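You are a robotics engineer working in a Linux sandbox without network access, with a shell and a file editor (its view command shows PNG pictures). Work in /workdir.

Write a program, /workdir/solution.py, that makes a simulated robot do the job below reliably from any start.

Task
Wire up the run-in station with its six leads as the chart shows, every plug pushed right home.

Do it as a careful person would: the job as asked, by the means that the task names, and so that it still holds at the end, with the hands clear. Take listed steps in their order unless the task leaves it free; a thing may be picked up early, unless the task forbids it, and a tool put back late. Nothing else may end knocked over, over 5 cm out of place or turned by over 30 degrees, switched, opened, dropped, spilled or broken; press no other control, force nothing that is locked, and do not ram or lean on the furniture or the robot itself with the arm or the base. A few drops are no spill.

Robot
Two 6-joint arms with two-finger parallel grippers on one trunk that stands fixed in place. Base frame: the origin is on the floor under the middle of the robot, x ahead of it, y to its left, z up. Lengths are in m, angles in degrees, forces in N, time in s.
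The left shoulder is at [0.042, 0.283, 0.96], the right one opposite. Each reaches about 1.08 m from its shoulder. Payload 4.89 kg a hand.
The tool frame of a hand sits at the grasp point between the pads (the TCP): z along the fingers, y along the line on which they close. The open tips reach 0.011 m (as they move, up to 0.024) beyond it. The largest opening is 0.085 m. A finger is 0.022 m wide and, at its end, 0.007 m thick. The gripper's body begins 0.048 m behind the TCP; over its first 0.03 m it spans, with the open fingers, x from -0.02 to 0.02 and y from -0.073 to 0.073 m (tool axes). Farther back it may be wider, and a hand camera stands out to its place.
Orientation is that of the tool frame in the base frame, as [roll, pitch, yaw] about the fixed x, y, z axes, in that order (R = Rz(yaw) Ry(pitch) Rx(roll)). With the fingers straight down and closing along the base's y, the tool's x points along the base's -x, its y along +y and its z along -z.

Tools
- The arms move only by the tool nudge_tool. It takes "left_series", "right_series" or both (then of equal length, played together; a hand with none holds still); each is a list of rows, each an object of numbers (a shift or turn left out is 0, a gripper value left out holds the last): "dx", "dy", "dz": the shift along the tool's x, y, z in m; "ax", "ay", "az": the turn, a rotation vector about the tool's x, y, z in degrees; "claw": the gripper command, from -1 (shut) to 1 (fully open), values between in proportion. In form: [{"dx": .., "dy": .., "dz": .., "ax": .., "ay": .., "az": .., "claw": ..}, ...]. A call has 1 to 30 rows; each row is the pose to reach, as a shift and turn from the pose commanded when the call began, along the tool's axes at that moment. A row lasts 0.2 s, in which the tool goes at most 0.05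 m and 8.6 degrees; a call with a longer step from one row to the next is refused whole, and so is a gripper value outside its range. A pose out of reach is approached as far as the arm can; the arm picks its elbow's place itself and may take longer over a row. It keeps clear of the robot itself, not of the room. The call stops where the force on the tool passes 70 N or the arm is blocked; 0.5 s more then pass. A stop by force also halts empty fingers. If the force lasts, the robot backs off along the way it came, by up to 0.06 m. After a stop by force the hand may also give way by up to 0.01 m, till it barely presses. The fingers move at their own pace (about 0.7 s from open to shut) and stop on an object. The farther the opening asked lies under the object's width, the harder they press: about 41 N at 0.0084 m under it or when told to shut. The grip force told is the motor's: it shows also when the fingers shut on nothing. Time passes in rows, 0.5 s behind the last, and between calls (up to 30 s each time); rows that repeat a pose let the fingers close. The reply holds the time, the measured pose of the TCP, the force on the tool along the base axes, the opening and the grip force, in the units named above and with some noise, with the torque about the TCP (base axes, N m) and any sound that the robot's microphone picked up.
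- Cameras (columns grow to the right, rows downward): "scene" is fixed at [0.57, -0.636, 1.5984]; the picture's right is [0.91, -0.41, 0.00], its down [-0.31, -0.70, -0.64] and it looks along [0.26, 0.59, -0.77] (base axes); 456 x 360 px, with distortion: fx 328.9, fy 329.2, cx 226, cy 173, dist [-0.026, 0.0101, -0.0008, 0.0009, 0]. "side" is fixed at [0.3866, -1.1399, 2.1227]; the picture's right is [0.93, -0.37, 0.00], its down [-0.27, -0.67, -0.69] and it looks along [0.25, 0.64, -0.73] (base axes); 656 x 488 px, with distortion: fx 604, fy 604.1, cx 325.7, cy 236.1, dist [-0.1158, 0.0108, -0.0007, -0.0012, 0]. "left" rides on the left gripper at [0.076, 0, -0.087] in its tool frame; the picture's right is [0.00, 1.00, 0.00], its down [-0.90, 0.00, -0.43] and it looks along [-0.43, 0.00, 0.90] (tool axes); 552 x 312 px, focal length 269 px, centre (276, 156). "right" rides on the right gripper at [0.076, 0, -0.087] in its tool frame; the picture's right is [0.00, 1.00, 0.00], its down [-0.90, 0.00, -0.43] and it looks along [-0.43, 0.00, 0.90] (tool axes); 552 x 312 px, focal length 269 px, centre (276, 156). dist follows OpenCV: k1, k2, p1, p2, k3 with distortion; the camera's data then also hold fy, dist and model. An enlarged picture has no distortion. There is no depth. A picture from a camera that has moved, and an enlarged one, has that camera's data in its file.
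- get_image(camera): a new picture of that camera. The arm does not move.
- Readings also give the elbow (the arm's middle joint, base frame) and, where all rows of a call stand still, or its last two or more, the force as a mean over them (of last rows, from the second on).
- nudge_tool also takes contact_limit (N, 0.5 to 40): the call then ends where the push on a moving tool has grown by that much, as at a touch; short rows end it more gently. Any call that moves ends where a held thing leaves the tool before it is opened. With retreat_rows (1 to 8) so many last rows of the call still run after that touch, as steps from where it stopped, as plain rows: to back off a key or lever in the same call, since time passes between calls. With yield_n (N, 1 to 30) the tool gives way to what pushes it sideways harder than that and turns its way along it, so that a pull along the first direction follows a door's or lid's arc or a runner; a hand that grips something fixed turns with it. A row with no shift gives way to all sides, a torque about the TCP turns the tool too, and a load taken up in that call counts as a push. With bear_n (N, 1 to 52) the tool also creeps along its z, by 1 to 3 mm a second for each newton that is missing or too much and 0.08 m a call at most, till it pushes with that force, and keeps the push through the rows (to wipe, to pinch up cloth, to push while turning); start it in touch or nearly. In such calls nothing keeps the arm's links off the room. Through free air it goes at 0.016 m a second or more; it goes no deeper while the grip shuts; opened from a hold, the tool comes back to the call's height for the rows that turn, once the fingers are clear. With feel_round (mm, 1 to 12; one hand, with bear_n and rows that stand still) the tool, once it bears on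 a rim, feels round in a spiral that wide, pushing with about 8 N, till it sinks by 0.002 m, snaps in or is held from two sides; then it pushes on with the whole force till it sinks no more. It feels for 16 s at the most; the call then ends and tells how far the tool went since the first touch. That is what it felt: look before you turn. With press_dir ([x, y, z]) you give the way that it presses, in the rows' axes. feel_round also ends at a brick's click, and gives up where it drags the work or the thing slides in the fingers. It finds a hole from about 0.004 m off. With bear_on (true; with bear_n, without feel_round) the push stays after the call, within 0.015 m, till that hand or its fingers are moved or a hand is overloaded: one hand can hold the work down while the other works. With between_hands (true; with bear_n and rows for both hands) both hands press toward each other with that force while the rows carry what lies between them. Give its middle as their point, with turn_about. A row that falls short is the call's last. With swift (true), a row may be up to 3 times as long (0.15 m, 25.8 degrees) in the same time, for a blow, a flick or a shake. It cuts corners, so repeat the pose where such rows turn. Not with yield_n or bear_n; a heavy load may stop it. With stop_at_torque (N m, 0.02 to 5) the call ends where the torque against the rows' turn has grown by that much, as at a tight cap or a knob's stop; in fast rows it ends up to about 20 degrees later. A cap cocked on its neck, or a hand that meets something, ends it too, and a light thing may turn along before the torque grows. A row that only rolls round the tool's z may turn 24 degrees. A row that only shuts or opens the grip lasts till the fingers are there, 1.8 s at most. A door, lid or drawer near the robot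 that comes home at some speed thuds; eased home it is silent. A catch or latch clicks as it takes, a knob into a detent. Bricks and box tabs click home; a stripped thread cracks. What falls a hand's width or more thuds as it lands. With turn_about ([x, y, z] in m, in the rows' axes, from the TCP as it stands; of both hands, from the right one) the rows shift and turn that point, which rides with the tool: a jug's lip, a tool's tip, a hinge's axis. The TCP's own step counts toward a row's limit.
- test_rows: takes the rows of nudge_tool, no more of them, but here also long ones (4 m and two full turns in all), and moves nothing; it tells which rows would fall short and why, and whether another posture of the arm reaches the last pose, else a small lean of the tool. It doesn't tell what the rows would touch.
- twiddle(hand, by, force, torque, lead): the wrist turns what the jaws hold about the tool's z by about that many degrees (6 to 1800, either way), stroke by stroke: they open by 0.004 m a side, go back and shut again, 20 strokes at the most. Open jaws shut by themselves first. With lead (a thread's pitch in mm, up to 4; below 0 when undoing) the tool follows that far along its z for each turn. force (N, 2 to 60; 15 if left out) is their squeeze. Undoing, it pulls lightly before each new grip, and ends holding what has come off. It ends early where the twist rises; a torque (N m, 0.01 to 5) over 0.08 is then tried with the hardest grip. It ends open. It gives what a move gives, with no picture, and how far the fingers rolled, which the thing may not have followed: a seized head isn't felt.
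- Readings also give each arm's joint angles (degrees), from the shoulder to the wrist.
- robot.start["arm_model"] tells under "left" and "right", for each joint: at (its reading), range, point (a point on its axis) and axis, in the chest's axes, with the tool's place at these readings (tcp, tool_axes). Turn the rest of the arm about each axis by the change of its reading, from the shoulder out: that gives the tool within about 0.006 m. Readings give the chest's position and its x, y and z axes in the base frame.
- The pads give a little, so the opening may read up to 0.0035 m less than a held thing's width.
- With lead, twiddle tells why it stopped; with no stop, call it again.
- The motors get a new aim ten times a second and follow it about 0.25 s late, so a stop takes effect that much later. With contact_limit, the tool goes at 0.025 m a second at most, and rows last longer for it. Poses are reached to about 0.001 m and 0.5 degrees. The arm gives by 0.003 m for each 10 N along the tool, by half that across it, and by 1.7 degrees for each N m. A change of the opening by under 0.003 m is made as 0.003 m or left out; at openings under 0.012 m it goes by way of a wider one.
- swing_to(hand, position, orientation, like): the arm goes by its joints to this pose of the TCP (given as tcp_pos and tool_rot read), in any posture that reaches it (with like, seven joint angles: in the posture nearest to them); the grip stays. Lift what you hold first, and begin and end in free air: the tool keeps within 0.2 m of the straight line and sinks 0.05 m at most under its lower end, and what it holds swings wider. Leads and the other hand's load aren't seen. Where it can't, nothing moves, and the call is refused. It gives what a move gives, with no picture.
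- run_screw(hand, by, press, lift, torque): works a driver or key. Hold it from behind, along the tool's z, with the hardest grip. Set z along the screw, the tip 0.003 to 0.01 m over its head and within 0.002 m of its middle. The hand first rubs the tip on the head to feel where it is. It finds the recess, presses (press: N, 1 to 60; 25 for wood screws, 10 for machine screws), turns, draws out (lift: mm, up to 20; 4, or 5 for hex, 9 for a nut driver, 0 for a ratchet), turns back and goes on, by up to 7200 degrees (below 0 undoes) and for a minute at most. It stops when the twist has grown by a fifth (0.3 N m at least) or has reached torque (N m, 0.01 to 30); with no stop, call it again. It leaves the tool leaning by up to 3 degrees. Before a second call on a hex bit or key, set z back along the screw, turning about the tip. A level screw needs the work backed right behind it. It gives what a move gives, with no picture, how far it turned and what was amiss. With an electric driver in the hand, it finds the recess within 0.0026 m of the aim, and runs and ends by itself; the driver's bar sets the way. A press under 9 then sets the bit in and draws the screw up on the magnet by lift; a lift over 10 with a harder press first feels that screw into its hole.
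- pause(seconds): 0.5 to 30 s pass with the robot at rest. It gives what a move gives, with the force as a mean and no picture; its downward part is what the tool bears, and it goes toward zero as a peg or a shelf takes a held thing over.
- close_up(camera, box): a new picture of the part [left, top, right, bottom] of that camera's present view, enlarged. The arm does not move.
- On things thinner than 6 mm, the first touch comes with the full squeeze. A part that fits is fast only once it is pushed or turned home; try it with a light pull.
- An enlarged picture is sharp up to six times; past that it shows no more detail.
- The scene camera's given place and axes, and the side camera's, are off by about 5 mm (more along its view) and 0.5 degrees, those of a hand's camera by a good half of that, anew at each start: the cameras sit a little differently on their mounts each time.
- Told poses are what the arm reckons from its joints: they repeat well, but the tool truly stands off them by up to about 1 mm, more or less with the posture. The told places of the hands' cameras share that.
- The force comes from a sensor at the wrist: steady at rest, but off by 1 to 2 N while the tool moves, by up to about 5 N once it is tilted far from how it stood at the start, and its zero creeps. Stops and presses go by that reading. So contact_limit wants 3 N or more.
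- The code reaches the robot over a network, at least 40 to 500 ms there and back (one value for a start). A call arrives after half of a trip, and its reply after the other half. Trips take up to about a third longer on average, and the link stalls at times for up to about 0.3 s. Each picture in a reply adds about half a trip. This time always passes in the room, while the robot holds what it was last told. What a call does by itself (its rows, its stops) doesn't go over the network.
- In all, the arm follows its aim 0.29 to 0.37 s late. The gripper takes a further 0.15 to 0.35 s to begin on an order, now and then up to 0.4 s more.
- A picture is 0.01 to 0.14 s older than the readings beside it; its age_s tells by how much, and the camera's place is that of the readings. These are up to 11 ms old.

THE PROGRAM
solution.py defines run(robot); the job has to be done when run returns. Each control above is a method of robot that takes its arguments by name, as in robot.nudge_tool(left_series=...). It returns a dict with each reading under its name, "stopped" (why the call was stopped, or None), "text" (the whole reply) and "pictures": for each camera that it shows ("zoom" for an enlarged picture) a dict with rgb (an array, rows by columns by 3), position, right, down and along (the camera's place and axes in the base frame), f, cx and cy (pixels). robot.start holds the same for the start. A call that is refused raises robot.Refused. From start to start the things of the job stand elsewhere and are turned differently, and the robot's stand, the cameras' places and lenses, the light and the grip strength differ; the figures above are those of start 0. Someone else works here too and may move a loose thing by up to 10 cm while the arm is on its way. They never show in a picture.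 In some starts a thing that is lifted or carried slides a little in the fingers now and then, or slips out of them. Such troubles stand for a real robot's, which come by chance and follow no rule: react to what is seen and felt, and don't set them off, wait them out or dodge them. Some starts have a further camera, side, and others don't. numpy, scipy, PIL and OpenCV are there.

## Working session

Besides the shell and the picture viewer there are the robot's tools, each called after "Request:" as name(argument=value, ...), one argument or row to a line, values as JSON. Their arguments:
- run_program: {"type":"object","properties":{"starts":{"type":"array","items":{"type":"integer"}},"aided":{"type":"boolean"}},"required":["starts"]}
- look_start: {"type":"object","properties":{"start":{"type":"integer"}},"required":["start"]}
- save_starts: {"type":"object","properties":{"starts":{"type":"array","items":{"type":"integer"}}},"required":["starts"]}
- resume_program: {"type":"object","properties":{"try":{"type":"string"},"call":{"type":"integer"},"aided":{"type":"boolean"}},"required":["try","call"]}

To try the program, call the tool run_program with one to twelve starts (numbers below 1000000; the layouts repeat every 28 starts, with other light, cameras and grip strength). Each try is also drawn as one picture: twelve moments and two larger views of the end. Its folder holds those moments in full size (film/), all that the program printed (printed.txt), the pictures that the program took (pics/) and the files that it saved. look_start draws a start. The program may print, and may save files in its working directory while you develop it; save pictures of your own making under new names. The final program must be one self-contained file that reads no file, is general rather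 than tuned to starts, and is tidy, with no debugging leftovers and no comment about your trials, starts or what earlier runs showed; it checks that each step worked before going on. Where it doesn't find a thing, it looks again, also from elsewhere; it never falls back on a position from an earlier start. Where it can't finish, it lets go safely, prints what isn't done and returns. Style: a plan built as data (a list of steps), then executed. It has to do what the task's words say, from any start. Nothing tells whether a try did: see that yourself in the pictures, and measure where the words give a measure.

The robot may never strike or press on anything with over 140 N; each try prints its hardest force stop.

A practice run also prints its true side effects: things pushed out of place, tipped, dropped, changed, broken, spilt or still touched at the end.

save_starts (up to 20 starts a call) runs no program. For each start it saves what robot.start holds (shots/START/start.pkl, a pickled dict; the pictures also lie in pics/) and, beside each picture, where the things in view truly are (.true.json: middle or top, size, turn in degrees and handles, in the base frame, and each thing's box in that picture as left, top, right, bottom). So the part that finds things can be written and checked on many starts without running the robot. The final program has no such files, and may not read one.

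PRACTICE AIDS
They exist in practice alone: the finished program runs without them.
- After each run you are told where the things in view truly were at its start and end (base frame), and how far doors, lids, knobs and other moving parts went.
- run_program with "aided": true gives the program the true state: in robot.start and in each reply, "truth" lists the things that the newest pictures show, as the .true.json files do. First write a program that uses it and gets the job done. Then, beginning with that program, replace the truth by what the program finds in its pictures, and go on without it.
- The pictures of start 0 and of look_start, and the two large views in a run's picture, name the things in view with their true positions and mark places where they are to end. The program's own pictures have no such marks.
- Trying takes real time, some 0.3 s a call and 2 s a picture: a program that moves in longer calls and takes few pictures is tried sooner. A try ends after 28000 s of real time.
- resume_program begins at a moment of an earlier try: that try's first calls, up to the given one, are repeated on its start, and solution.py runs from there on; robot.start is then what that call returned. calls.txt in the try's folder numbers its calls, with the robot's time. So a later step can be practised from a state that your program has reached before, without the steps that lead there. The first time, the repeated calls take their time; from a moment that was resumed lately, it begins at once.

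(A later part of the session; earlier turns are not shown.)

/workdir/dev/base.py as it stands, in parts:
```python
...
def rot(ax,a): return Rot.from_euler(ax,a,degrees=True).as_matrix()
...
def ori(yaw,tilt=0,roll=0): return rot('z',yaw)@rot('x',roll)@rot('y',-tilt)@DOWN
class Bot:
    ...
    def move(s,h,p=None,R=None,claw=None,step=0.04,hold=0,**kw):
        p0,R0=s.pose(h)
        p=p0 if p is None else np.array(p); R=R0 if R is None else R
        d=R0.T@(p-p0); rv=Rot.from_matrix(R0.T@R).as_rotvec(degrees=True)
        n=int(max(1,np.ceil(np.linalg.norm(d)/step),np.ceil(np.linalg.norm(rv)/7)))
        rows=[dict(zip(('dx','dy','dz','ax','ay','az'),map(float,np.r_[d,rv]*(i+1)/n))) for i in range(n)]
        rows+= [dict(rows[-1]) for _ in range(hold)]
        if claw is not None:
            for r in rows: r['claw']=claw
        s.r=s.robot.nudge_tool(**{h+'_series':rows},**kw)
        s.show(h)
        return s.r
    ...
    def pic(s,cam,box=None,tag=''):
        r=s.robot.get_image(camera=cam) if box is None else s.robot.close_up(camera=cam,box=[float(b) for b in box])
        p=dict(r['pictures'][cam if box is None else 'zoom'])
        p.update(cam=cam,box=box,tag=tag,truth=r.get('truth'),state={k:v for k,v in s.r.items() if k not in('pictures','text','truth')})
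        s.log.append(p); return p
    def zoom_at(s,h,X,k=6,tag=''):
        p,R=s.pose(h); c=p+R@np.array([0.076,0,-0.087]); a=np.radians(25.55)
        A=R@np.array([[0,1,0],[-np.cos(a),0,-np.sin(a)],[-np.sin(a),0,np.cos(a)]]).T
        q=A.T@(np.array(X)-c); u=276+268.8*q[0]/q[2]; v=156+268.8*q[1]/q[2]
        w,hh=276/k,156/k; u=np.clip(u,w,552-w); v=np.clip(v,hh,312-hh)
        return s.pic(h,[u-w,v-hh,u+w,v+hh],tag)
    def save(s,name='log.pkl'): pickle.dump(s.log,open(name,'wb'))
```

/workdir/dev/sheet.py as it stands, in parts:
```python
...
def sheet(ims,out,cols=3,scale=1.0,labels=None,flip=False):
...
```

View /workdir/view/m.png

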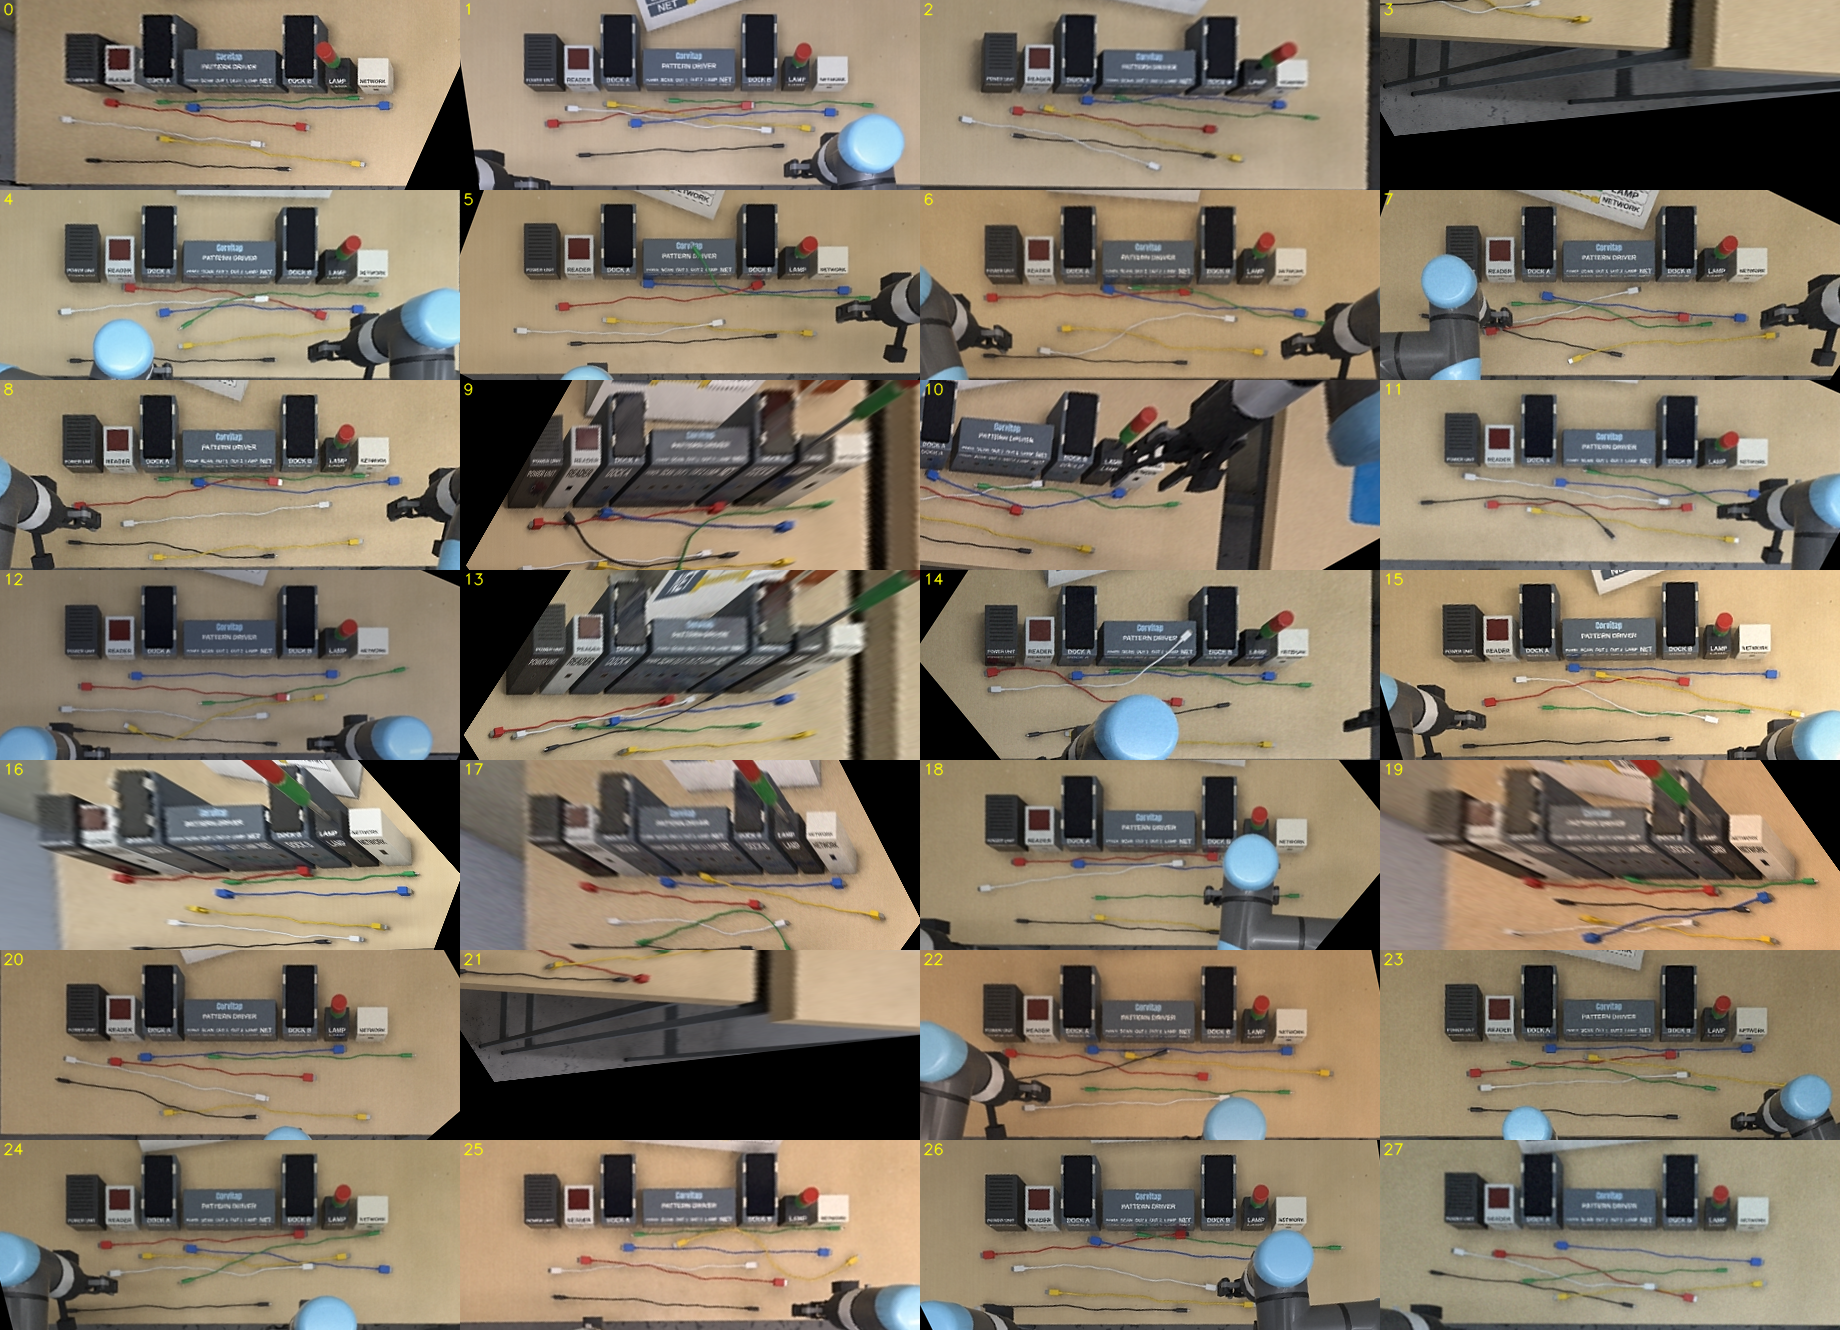

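```bash
cd /workdir/dev; cat > e6.py <<'EOF'
def run(robot):
    b=Bot(robot); t0=time.time()
    tr={}
    for t in robot.start['truth']:
        if 'plug' in t['name']: tr.setdefault(t['name'],[]).append(t['centre'])
    P=pickle.load(open('/workdir/dev/coarse.pkl','rb')); K=pickle.load(open('/workdir/dev/keys.pkl','rb'))
    c=np.array([t['centre'] for t in robot.start['truth'] if t['name']=='red lead plug']).mean(0)
    s=min(K,key=lambda k:np.linalg.norm(K[k]-c)); print('layout',s)
    yaw,o=P[s]; o=np.array([o[0],o[1],0.74]); Z=rot('z',yaw)
    CAM=np.array([0.076,0,-0.087])
    def look(h,target,yw,tilt,dep,dist,zoom,tag,lean=0):
        R=Z@ori(yw,tilt,lean); X=o+Z@np.array(target)
        d=Z@rot('z',yw)@np.array([np.cos(np.radians(dep)),0,-np.sin(np.radians(dep))])
        b.move(h,X-dist*d-R@CAM,R,hold=1); b.zoom_at(h,X,zoom,tag)
    for h,sg in (('left',1),('right',-1)): b.move(h,[0.5,sg*0.5,1.15],ori(0))
    for h,sg in (('left',1),('right',-1)):
        b.move(h,[0.66,sg*0.3,1.25],ori(0,5)); b.pic(h,tag='high'); b.zoom_at(h,[0.9,sg*0.3,0.74],2,'highz')
        if s!=2 or h=='right':
            look(h,[-0.11,sg*0.28,0],0,-8,82,0.43,1.35,'tile')
            b.pic(h,[92,104,460,312],'fingers')
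            b.move(h,claw=-1,hold=3); b.pic(h,[230,170,322,222],'shut'); b.move(h,claw=1,hold=3)
            look(h,[0,0,0.032],0,35,35,0.24,2,'cal')
            look(h,[0,0,0.032],-sg*25,35,35,0.26,2,'cal')
            look(h,[0,0,0.032],sg*15,20,50,0.24,2,'cal')
            look(h,[0,sg*0.14,0.032],0,35,35,0.22,2,'cal')
            look(h,[0,sg*0.28,0.032],0,35,35,0.24,2,'cal')
            look(h,[0,sg*0.28,0.1],0,45,20,0.35,2,'tall')
        b.move(h,[0.5,sg*0.5,1.15],ori(0))
    b.save()
    print('real',time.time()-t0)
EOF
python3 - <<'EOF'
import pickle,json,numpy as np
K={}
for s in range(28):
    t=json.load(open(f'../shots/{s}/pics/000_side.true.json'))['things']
    K[s]=np.array([x['centre'] for x in t if x['name']=='red lead plug']).mean(0)
pickle.dump(K,open('keys.pkl','wb'))
EOF
cat base.py e6.py | sed 's/^        s.show(h)/        if s.r["stopped"]: s.show(h)/' > ../solution.py
```

```text
(no output)
```

Request:
run_program(
  starts=[0,33,62,14],
  aided=true,
)

```text
start 0: the program ran to its end; ended at 57 s after 46 calls; force stops 0; side effects: none; picture: runs/010_start0/film.png
truly, at the start (base frame, m): black station lead middle [0.689, 0.108, 0.743]; black lead plug middle [0.699, 0.373, 0.746], turned -2.0 degrees; black lead plug middle [0.678, -0.157, 0.746], turned 178.0 degrees; white station lead middle [0.78, 0.182, 0.742]; white lead plug middle [0.812, 0.446, 0.744], turned -7.0 degrees; white lead plug middle [0.747, -0.081, 0.744], turned 173.0 degrees; blue station lead middle [0.851, -0.172, 0.743]; blue lead plug middle [0.847, 0.094, 0.745], turned 1.0 degrees; blue lead plug middle [0.855, -0.437, 0.745], turned -179.0 degrees; red station lead middle [0.825, 0.058, 0.743]; red lead plug middle [0.859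, 0.322, 0.745], turned -7.0 degrees; red lead plug middle [0.795, -0.206, 0.745], turned 173.0 degrees; green station lead middle [0.87, -0.087, 0.743]; green lead plug middle [0.862, 0.181, 0.745], turned 1.0 degrees; green lead plug middle [0.876, -0.354, 0.745], turned -179.0 degrees; yellow station lead middle [0.726, -0.096, 0.743]
truly, at the end (base frame, m): black station lead middle [0.689, 0.108, 0.743]; black lead plug middle [0.699, 0.373, 0.746], turned -2.0 degrees; black lead plug middle [0.678, -0.157, 0.746], turned 178.0 degrees; white station lead middle [0.78, 0.182, 0.742]; white lead plug middle [0.812, 0.446, 0.744], turned -7.0 degrees; white lead plug middle [0.747, -0.081, 0.744], turned 173.0 degrees; blue station lead middle [0.851, -0.172, 0.743]; blue lead plug middle [0.847, 0.094, 0.745], turned 1.0 degrees; blue lead plug middle [0.855, -0.437, 0.745], turned -179.0 degrees; red station lead middle [0.825, 0.058, 0.743]; red lead plug middle [0.859, 0.322, 0.745], turned -7.0 degrees; red lead plug middle [0.795, -0.206, 0.745], turned 173.0 degrees; green station lead middle [0.87, -0.087, 0.743]; green lead plug middle [0.862, 0.181, 0.745], turned 1.0 degrees; green lead plug middle [0.876, -0.354, 0.745], turned -179.0 degrees; yellow station lead middle [0.726, -0.096, 0.743]
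layout 0
real 36.91503930091858

start 33: the program ran to its end; ended at 65 s after 46 calls; force stops 0; side effects: none; picture: runs/010_start33/film.png
truly, at the start (base frame, m): black station lead middle [0.672, 0.036, 0.743]; black lead plug middle [0.665, 0.301, 0.746], turned 2.0 degrees; black lead plug middle [0.685, -0.229, 0.746], turned -178.0 degrees; white station lead middle [0.699, 0.181, 0.743]; white lead plug middle [0.7, 0.447, 0.744], turned -3.0 degrees; white lead plug middle [0.721, -0.082, 0.745], turned -171.0 degrees; blue station lead middle [0.814, -0.161, 0.743]; blue lead plug middle [0.827, 0.104, 0.745], turned -2.0 degrees; blue lead plug middle [0.809, -0.427, 0.745], turned 179.0 degrees; red station lead middle [0.787, 0.069, 0.746]; red lead plug middle [0.765, 0.333, 0.745], turned 6.0 degrees; red lead plug middle [0.822, -0.191, 0.747], turned -160.0 degrees; green station lead middle [0.803, -0.226, 0.758]; green lead plug middle [0.894, -0.017, 0.811], turned 124.0 degrees; green lead plug middle [0.788, -0.487, 0.745], turned 177.0 degrees; yellow station lead middle [0.71, -0.061, 0.743]
truly, at the end (base frame, m): black station lead middle [0.672, 0.036, 0.743]; black lead plug middle [0.665, 0.301, 0.746], turned 2.0 degrees; black lead plug middle [0.685, -0.229, 0.746], turned -178.0 degrees; white station lead middle [0.699, 0.181, 0.743]; white lead plug middle [0.7, 0.447, 0.744], turned -3.0 degrees; white lead plug middle [0.721, -0.082, 0.745], turned -171.0 degrees; blue station lead middle [0.814, -0.161, 0.743]; blue lead plug middle [0.827, 0.104, 0.745], turned -2.0 degrees; blue lead plug middle [0.809, -0.427, 0.745], turned 179.0 degrees; red station lead middle [0.787, 0.069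, 0.746]; red lead plug middle [0.765, 0.333, 0.745], turned 6.0 degrees; red lead plug middle [0.822, -0.191, 0.747], turned -160.0 degrees; green station lead middle [0.803, -0.226, 0.758]; green lead plug middle [0.894, -0.017, 0.811], turned 124.0 degrees; green lead plug middle [0.788, -0.487, 0.745], turned 177.0 degrees; yellow station lead middle [0.71, -0.061, 0.743]
layout 5
real 40.61344528198242

start 62: the program ran to its end; ended at 60 s after 46 calls; force stops 0; side effects: none; picture: runs/010_start62/film.png
truly, at the start (base frame, m): black station lead middle [0.632, 0.268, 0.743]; black lead plug middle [0.64, 0.533, 0.746], turned -2.0 degrees; black lead plug middle [0.623, 0.003, 0.746], turned 178.0 degrees; white station lead middle [0.71, 0.128, 0.742]; white lead plug middle [0.654, 0.378, 0.744], turned -9.0 degrees; white lead plug middle [0.745, -0.127, 0.744], turned 173.0 degrees; blue station lead middle [0.784, -0.057, 0.743]; blue lead plug middle [0.824, 0.205, 0.746], turned -15.0 degrees; blue lead plug middle [0.761, -0.321, 0.745], turned 172.0 degrees; red station lead middle [0.81, 0.261, 0.743]; red lead plug middle [0.801, 0.526, 0.745], turned 2.0 degrees; red lead plug middle [0.819, -0.004, 0.745], turned -178.0 degrees; green station lead middle [0.785, -0.132, 0.747]; green lead plug middle [0.829, 0.13, 0.745], turned 0.0 degrees; green lead plug middle [0.73, -0.393, 0.745], turned 171.0 degrees; yellow station lead middle [0.683, 0.057, 0.744]
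truly, at the end (base frame, m): black station lead middle [0.632, 0.268, 0.743]; black lead plug middle [0.64, 0.533, 0.746], turned -2.0 degrees; black lead plug middle [0.623, 0.003, 0.746], turned 178.0 degrees; white station lead middle [0.71, 0.128, 0.742]; white lead plug middle [0.654, 0.378, 0.744], turned -9.0 degrees; white lead plug middle [0.745, -0.127, 0.744], turned 173.0 degrees; blue station lead middle [0.784, -0.057, 0.743]; blue lead plug middle [0.824, 0.205, 0.746], turned -15.0 degrees; blue lead plug middle [0.761, -0.321, 0.745], turned 172.0 degrees; red station lead middle [0.81, 0.261, 0.743]; red lead plug middle [0.801, 0.526, 0.745], turned 2.0 degrees; red lead plug middle [0.819, -0.004, 0.745], turned -178.0 degrees; green station lead middle [0.785, -0.132, 0.747]; green lead plug middle [0.829, 0.13, 0.745], turned 0.0 degrees; green lead plug middle [0.73, -0.393, 0.745], turned 171.0 degrees; yellow station lead middle [0.683, 0.057, 0.744]
layout 6
real 36.6908118724823

start 14: the program ran to its end; ended at 70 s after 46 calls; force stops 0; side effects: none; picture: runs/010_start14/film.png
truly, at the start (base frame, m): black station lead middle [0.741, -0.12, 0.743]; black lead plug middle [0.699, 0.142, 0.746], turned 9.0 degrees; black lead plug middle [0.781, -0.382, 0.746], turned -171.0 degrees; white station lead middle [0.845, -0.012, 0.761]; white lead plug middle [0.824, 0.246, 0.744], turned 1.0 degrees; white lead plug middle [0.935, -0.237, 0.811], turned -136.0 degrees; blue station lead middle [0.867, -0.242, 0.743]; blue lead plug middle [0.862, 0.023, 0.745], turned 2.0 degrees; blue lead plug middle [0.862, -0.508, 0.745], turned 177.0 degrees; red station lead middle [0.832, 0.004, 0.744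]; red lead plug middle [0.871, 0.257, 0.745], turned 12.0 degrees; red lead plug middle [0.79, -0.252, 0.745], turned 174.0 degrees; green station lead middle [0.862, -0.345, 0.743]; green lead plug middle [0.875, -0.079, 0.745], turned 3.0 degrees; green lead plug middle [0.838, -0.611, 0.745], turned 178.0 degrees; yellow station lead middle [0.686, -0.235, 0.743]
truly, at the end (base frame, m): black station lead middle [0.741, -0.12, 0.743]; black lead plug middle [0.699, 0.142, 0.746], turned 9.0 degrees; black lead plug middle [0.781, -0.382, 0.746], turned -171.0 degrees; white station lead middle [0.845, -0.012, 0.761]; white lead plug middle [0.824, 0.246, 0.744], turned 1.0 degrees; white lead plug middle [0.935, -0.237, 0.811], turned -136.0 degrees; blue station lead middle [0.867, -0.242, 0.743]; blue lead plug middle [0.862, 0.023, 0.745], turned 2.0 degrees; blue lead plug middle [0.862, -0.508, 0.745], turned 177.0 degrees; red station lead middle [0.832, 0.004, 0.744]; red lead plug middle [0.871, 0.257, 0.745], turned 12.0 degrees; red lead plug middle [0.79, -0.252, 0.745], turned 174.0 degrees; green station lead middle [0.862, -0.345, 0.743]; green lead plug middle [0.875, -0.079, 0.745], turned 3.0 degrees; green lead plug middle [0.838, -0.611, 0.745], turned 178.0 degrees; yellow station lead middle [0.686, -0.235, 0.743]
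layout 14
real 41.94304013252258
```

```bash
cd /workdir; ls runs
```

```text
003_start0
004_start0
005_start0
006_start0
007_start0
008_start0
009_start0
010_start0
010_start14
010_start33
010_start62
```

```bash
cd /workdir && ls && ls dev runs && cat dev/base.py dev/e6.py dev/geo.py dev/sheet.py && nproc && free -g
```

```text
dev
mont.py
pics
runs
shots
solution.py
start0
view
dev:
base.py
coarse.pkl
e1.py
e2.py
e3.py
e4.py
e5.py
e6.py
geo.py
keys.pkl
sheet.py
t.py

runs:
003_start0
004_start0
005_start0
006_start0
007_start0
008_start0
009_start0
010_start0
010_start14
010_start33
010_start62
import numpy as np, pickle, time, os
from scipy.spatial.transform import Rotation as Rot
np.set_printoptions(precision=4, suppress=True, linewidth=150)
def R_of(rpy): return Rot.from_euler('xyz', rpy, degrees=True).as_matrix()
def rot(ax,a): return Rot.from_euler(ax,a,degrees=True).as_matrix()
DOWN = R_of([180,0,180])
def ori(yaw,tilt=0,roll=0): return rot('z',yaw)@rot('x',roll)@rot('y',-tilt)@DOWN
class Bot:
    def __init__(s,robot):
        s.robot=robot; s.r=robot.start; s.log=[]
    def pose(s,h): return np.array(s.r[h+'_tcp_pos']), R_of(s.r[h+'_tool_rot'])
    def move(s,h,p=None,R=None,claw=None,step=0.04,hold=0,**kw):
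        p0,R0=s.pose(h)
        p=p0 if p is None else np.array(p); R=R0 if R is None else R
        d=R0.T@(p-p0); rv=Rot.from_matrix(R0.T@R).as_rotvec(degrees=True)
        n=int(max(1,np.ceil(np.linalg.norm(d)/step),np.ceil(np.linalg.norm(rv)/7)))
        rows=[dict(zip(('dx','dy','dz','ax','ay','az'),map(float,np.r_[d,rv]*(i+1)/n))) for i in range(n)]
        rows+= [dict(rows[-1]) for _ in range(hold)]
        if claw is not None:
            for r in rows: r['claw']=claw
        s.r=s.robot.nudge_tool(**{h+'_series':rows},**kw)
        s.show(h)
        return s.r
    def show(s,h):
        r=s.r
        extra=[l for l in r['text'].split('\n') if not l.startswith(('left','right','chest','clock'))]
        print(r['clock'],h,r[h+'_tcp_pos'],r[h+'_tool_rot'],'F',r[h+'_ft_force'],'T',r[h+'_ft_torque'],'gap',r[h+'_finger_gap'],r[h+'_gripper_force'],r['stopped'],extra)
    def pic(s,cam,box=None,tag=''):
        r=s.robot.get_image(camera=cam) if box is None else s.robot.close_up(camera=cam,box=[float(b) for b in box])
        p=dict(r['pictures'][cam if box is None else 'zoom'])
        p.update(cam=cam,box=box,tag=tag,truth=r.get('truth'),state={k:v for k,v in s.r.items() if k not in('pictures','text','truth')})
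        s.log.append(p); return p
    def zoom_at(s,h,X,k=6,tag=''):
        p,R=s.pose(h); c=p+R@np.array([0.076,0,-0.087]); a=np.radians(25.55)
        A=R@np.array([[0,1,0],[-np.cos(a),0,-np.sin(a)],[-np.sin(a),0,np.cos(a)]]).T
        q=A.T@(np.array(X)-c); u=276+268.8*q[0]/q[2]; v=156+268.8*q[1]/q[2]
        w,hh=276/k,156/k; u=np.clip(u,w,552-w); v=np.clip(v,hh,312-hh)
        return s.pic(h,[u-w,v-hh,u+w,v+hh],tag)
    def save(s,name='log.pkl'): pickle.dump(s.log,open(name,'wb'))
def run(robot):
    b=Bot(robot); t0=time.time()
    tr={}
    for t in robot.start['truth']:
        if 'plug' in t['name']: tr.setdefault(t['name'],[]).append(t['centre'])
    P=pickle.load(open('/workdir/dev/coarse.pkl','rb')); K=pickle.load(open('/workdir/dev/keys.pkl','rb'))
    c=np.array([t['centre'] for t in robot.start['truth'] if t['name']=='red lead plug']).mean(0)
    s=min(K,key=lambda k:np.linalg.norm(K[k]-c)); print('layout',s)
    yaw,o=P[s]; o=np.array([o[0],o[1],0.74]); Z=rot('z',yaw)
    CAM=np.array([0.076,0,-0.087])
    def look(h,target,yw,tilt,dep,dist,zoom,tag,lean=0):
        R=Z@ori(yw,tilt,lean); X=o+Z@np.array(target)
        d=Z@rot('z',yw)@np.array([np.cos(np.radians(dep)),0,-np.sin(np.radians(dep))])
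        b.move(h,X-dist*d-R@CAM,R,hold=1); b.zoom_at(h,X,zoom,tag)
    for h,sg in (('left',1),('right',-1)): b.move(h,[0.5,sg*0.5,1.15],ori(0))
    for h,sg in (('left',1),('right',-1)):
        b.move(h,[0.66,sg*0.3,1.25],ori(0,5)); b.pic(h,tag='high'); b.zoom_at(h,[0.9,sg*0.3,0.74],2,'highz')
        if s!=2 or h=='right':
            look(h,[-0.11,sg*0.28,0],0,-8,82,0.43,1.35,'tile')
            b.pic(h,[92,104,460,312],'fingers')
            b.move(h,claw=-1,hold=3); b.pic(h,[230,170,322,222],'shut'); b.move(h,claw=1,hold=3)
            look(h,[0,0,0.032],0,35,35,0.24,2,'cal')
            look(h,[0,0,0.032],-sg*25,35,35,0.26,2,'cal')
            look(h,[0,0,0.032],sg*15,20,50,0.24,2,'cal')
            look(h,[0,sg*0.14,0.032],0,35,35,0.22,2,'cal')
            look(h,[0,sg*0.28,0.032],0,35,35,0.24,2,'cal')
            look(h,[0,sg*0.28,0.1],0,45,20,0.35,2,'tall')
        b.move(h,[0.5,sg*0.5,1.15],ori(0))
    b.save()
    print('real',time.time()-t0)
import numpy as np, cv2, pickle
np.set_printoptions(precision=4, suppress=True, linewidth=150)
def axes(p):
    A=np.array([p['right'],p['down'],p['along']],float); u,_,vt=np.linalg.svd(A); return u@vt
def proj(p,X):
    q=(np.asarray(X,float)-p['position'])@axes(p).T
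    x=q[...,0]/q[...,2]; y=q[...,1]/q[...,2]
    if 'dist' in p:
        k1,k2,p1,p2,k3=p['dist']; r=x*x+y*y; g=1+k1*r+k2*r*r+k3*r**3
        x,y=x*g+2*p1*x*y+p2*(r+2*x*x), y*g+p1*(r+2*y*y)+2*p2*x*y
    return np.stack([p['cx']+p['f']*x,p['cy']+p.get('fy',p['f'])*y],-1)
def ray(p,uv):
    uv=np.asarray(uv,float)
    d=np.stack([(uv[...,0]-p['cx'])/p['f'],(uv[...,1]-p['cy'])/p['f'],np.ones(uv.shape[:-1])],-1)@axes(p)
    return d/np.linalg.norm(d,axis=-1,keepdims=True)
def rect(p,o,a,b,w,h,res,off=-0.5):
    i,j=np.meshgrid(np.arange(w),np.arange(h))
    X=np.array(o)+i[...,None]*res*np.array(a)+j[...,None]*res*np.array(b)
    uv=(proj(p,X)+off).astype(np.float32)
    return cv2.remap(p['rgb'],uv[...,0],uv[...,1],cv2.INTER_CUBIC)
def tri(obs):
    A=np.zeros((3,3));B=np.zeros(3)
    for p,uv in obs:
        d=ray(p,uv);M=np.eye(3)-np.outer(d,d);A+=M;B+=M@p['position']
    return np.linalg.solve(A,B)
import sys,pickle,cv2,numpy as np
def sheet(ims,out,cols=3,scale=1.0,labels=None,flip=False):
    h=max(i.shape[0] for i in ims);w=max(i.shape[1] for i in ims);H=int(h*scale);Wd=int(w*scale)
    rows=(len(ims)+cols-1)//cols
    W=np.zeros((H*rows,Wd*cols,3),np.uint8)
    for k,im in enumerate(ims):
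        if im.ndim==2: im=np.dstack([im]*3)
        if flip: im=im[::-1,::-1]
        im=cv2.resize(np.ascontiguousarray(im),None,fx=scale,fy=scale,interpolation=cv2.INTER_CUBIC if scale>1 else cv2.INTER_AREA)[:H,:Wd].copy()
        if labels: cv2.putText(im,str(labels[k]),(3,14),0,0.5,(255,255,0),1,cv2.LINE_AA)
        W[H*(k//cols):H*(k//cols)+im.shape[0],Wd*(k%cols):Wd*(k%cols)+im.shape[1]]=im
    cv2.imwrite(out,W[...,::-1])
if __name__=='__main__':
    L=pickle.load(open(sys.argv[1],'rb')); idx=eval(sys.argv[2]) 
    sheet([L[i]['rgb'] for i in idx],'/workdir/view/m.png',int(sys.argv[3]),float(sys.argv[4]),[f"{i} {L[i]['tag']}" for i in idx],flip=len(sys.argv)>5)
2
               total        used        free      shared  buff/cache   available
Mem:               3           0           3           0           0           3
Swap:              0           0           0
```

```bash
cd /workdir && python dev/sheet.py runs/010_start0/log.pkl "range(11)" 3 1 f
```

```text
(no output)
```

View /workdir/view/m.png

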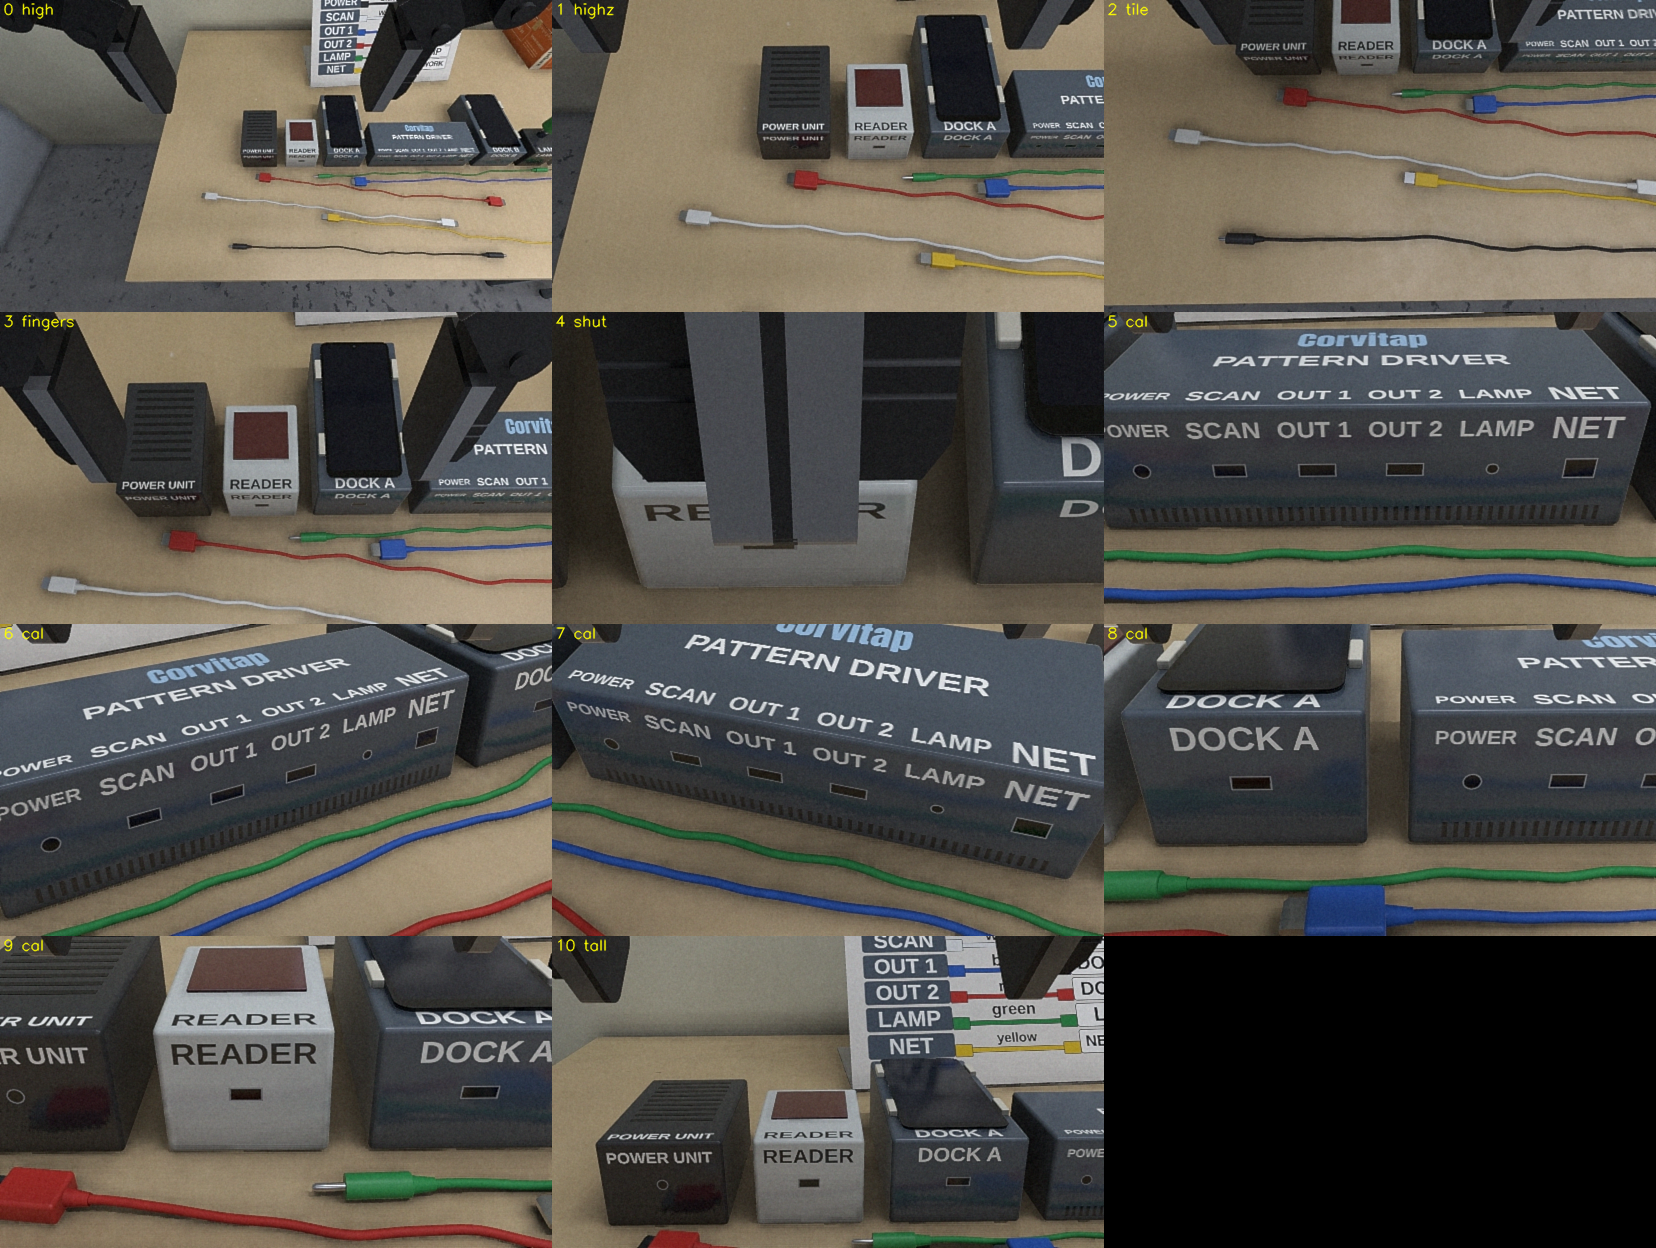

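```bash
cd /workdir && python - <<'E'
import pickle,sys
sys.path.insert(0,'dev')
from sheet import sheet
ims=[];lab=[]
for s in (33,62,14):
    L=pickle.load(open(f'runs/010_start{s}/log.pkl','rb'))
    for i in (11,13,15,16,20,21):
        ims.append(L[i]['rgb']);lab.append(f"{s} {i} {L[i]['tag']}")
sheet(ims,'view/m.png',3,1,lab,True)
E
```

```text
(no output)
```

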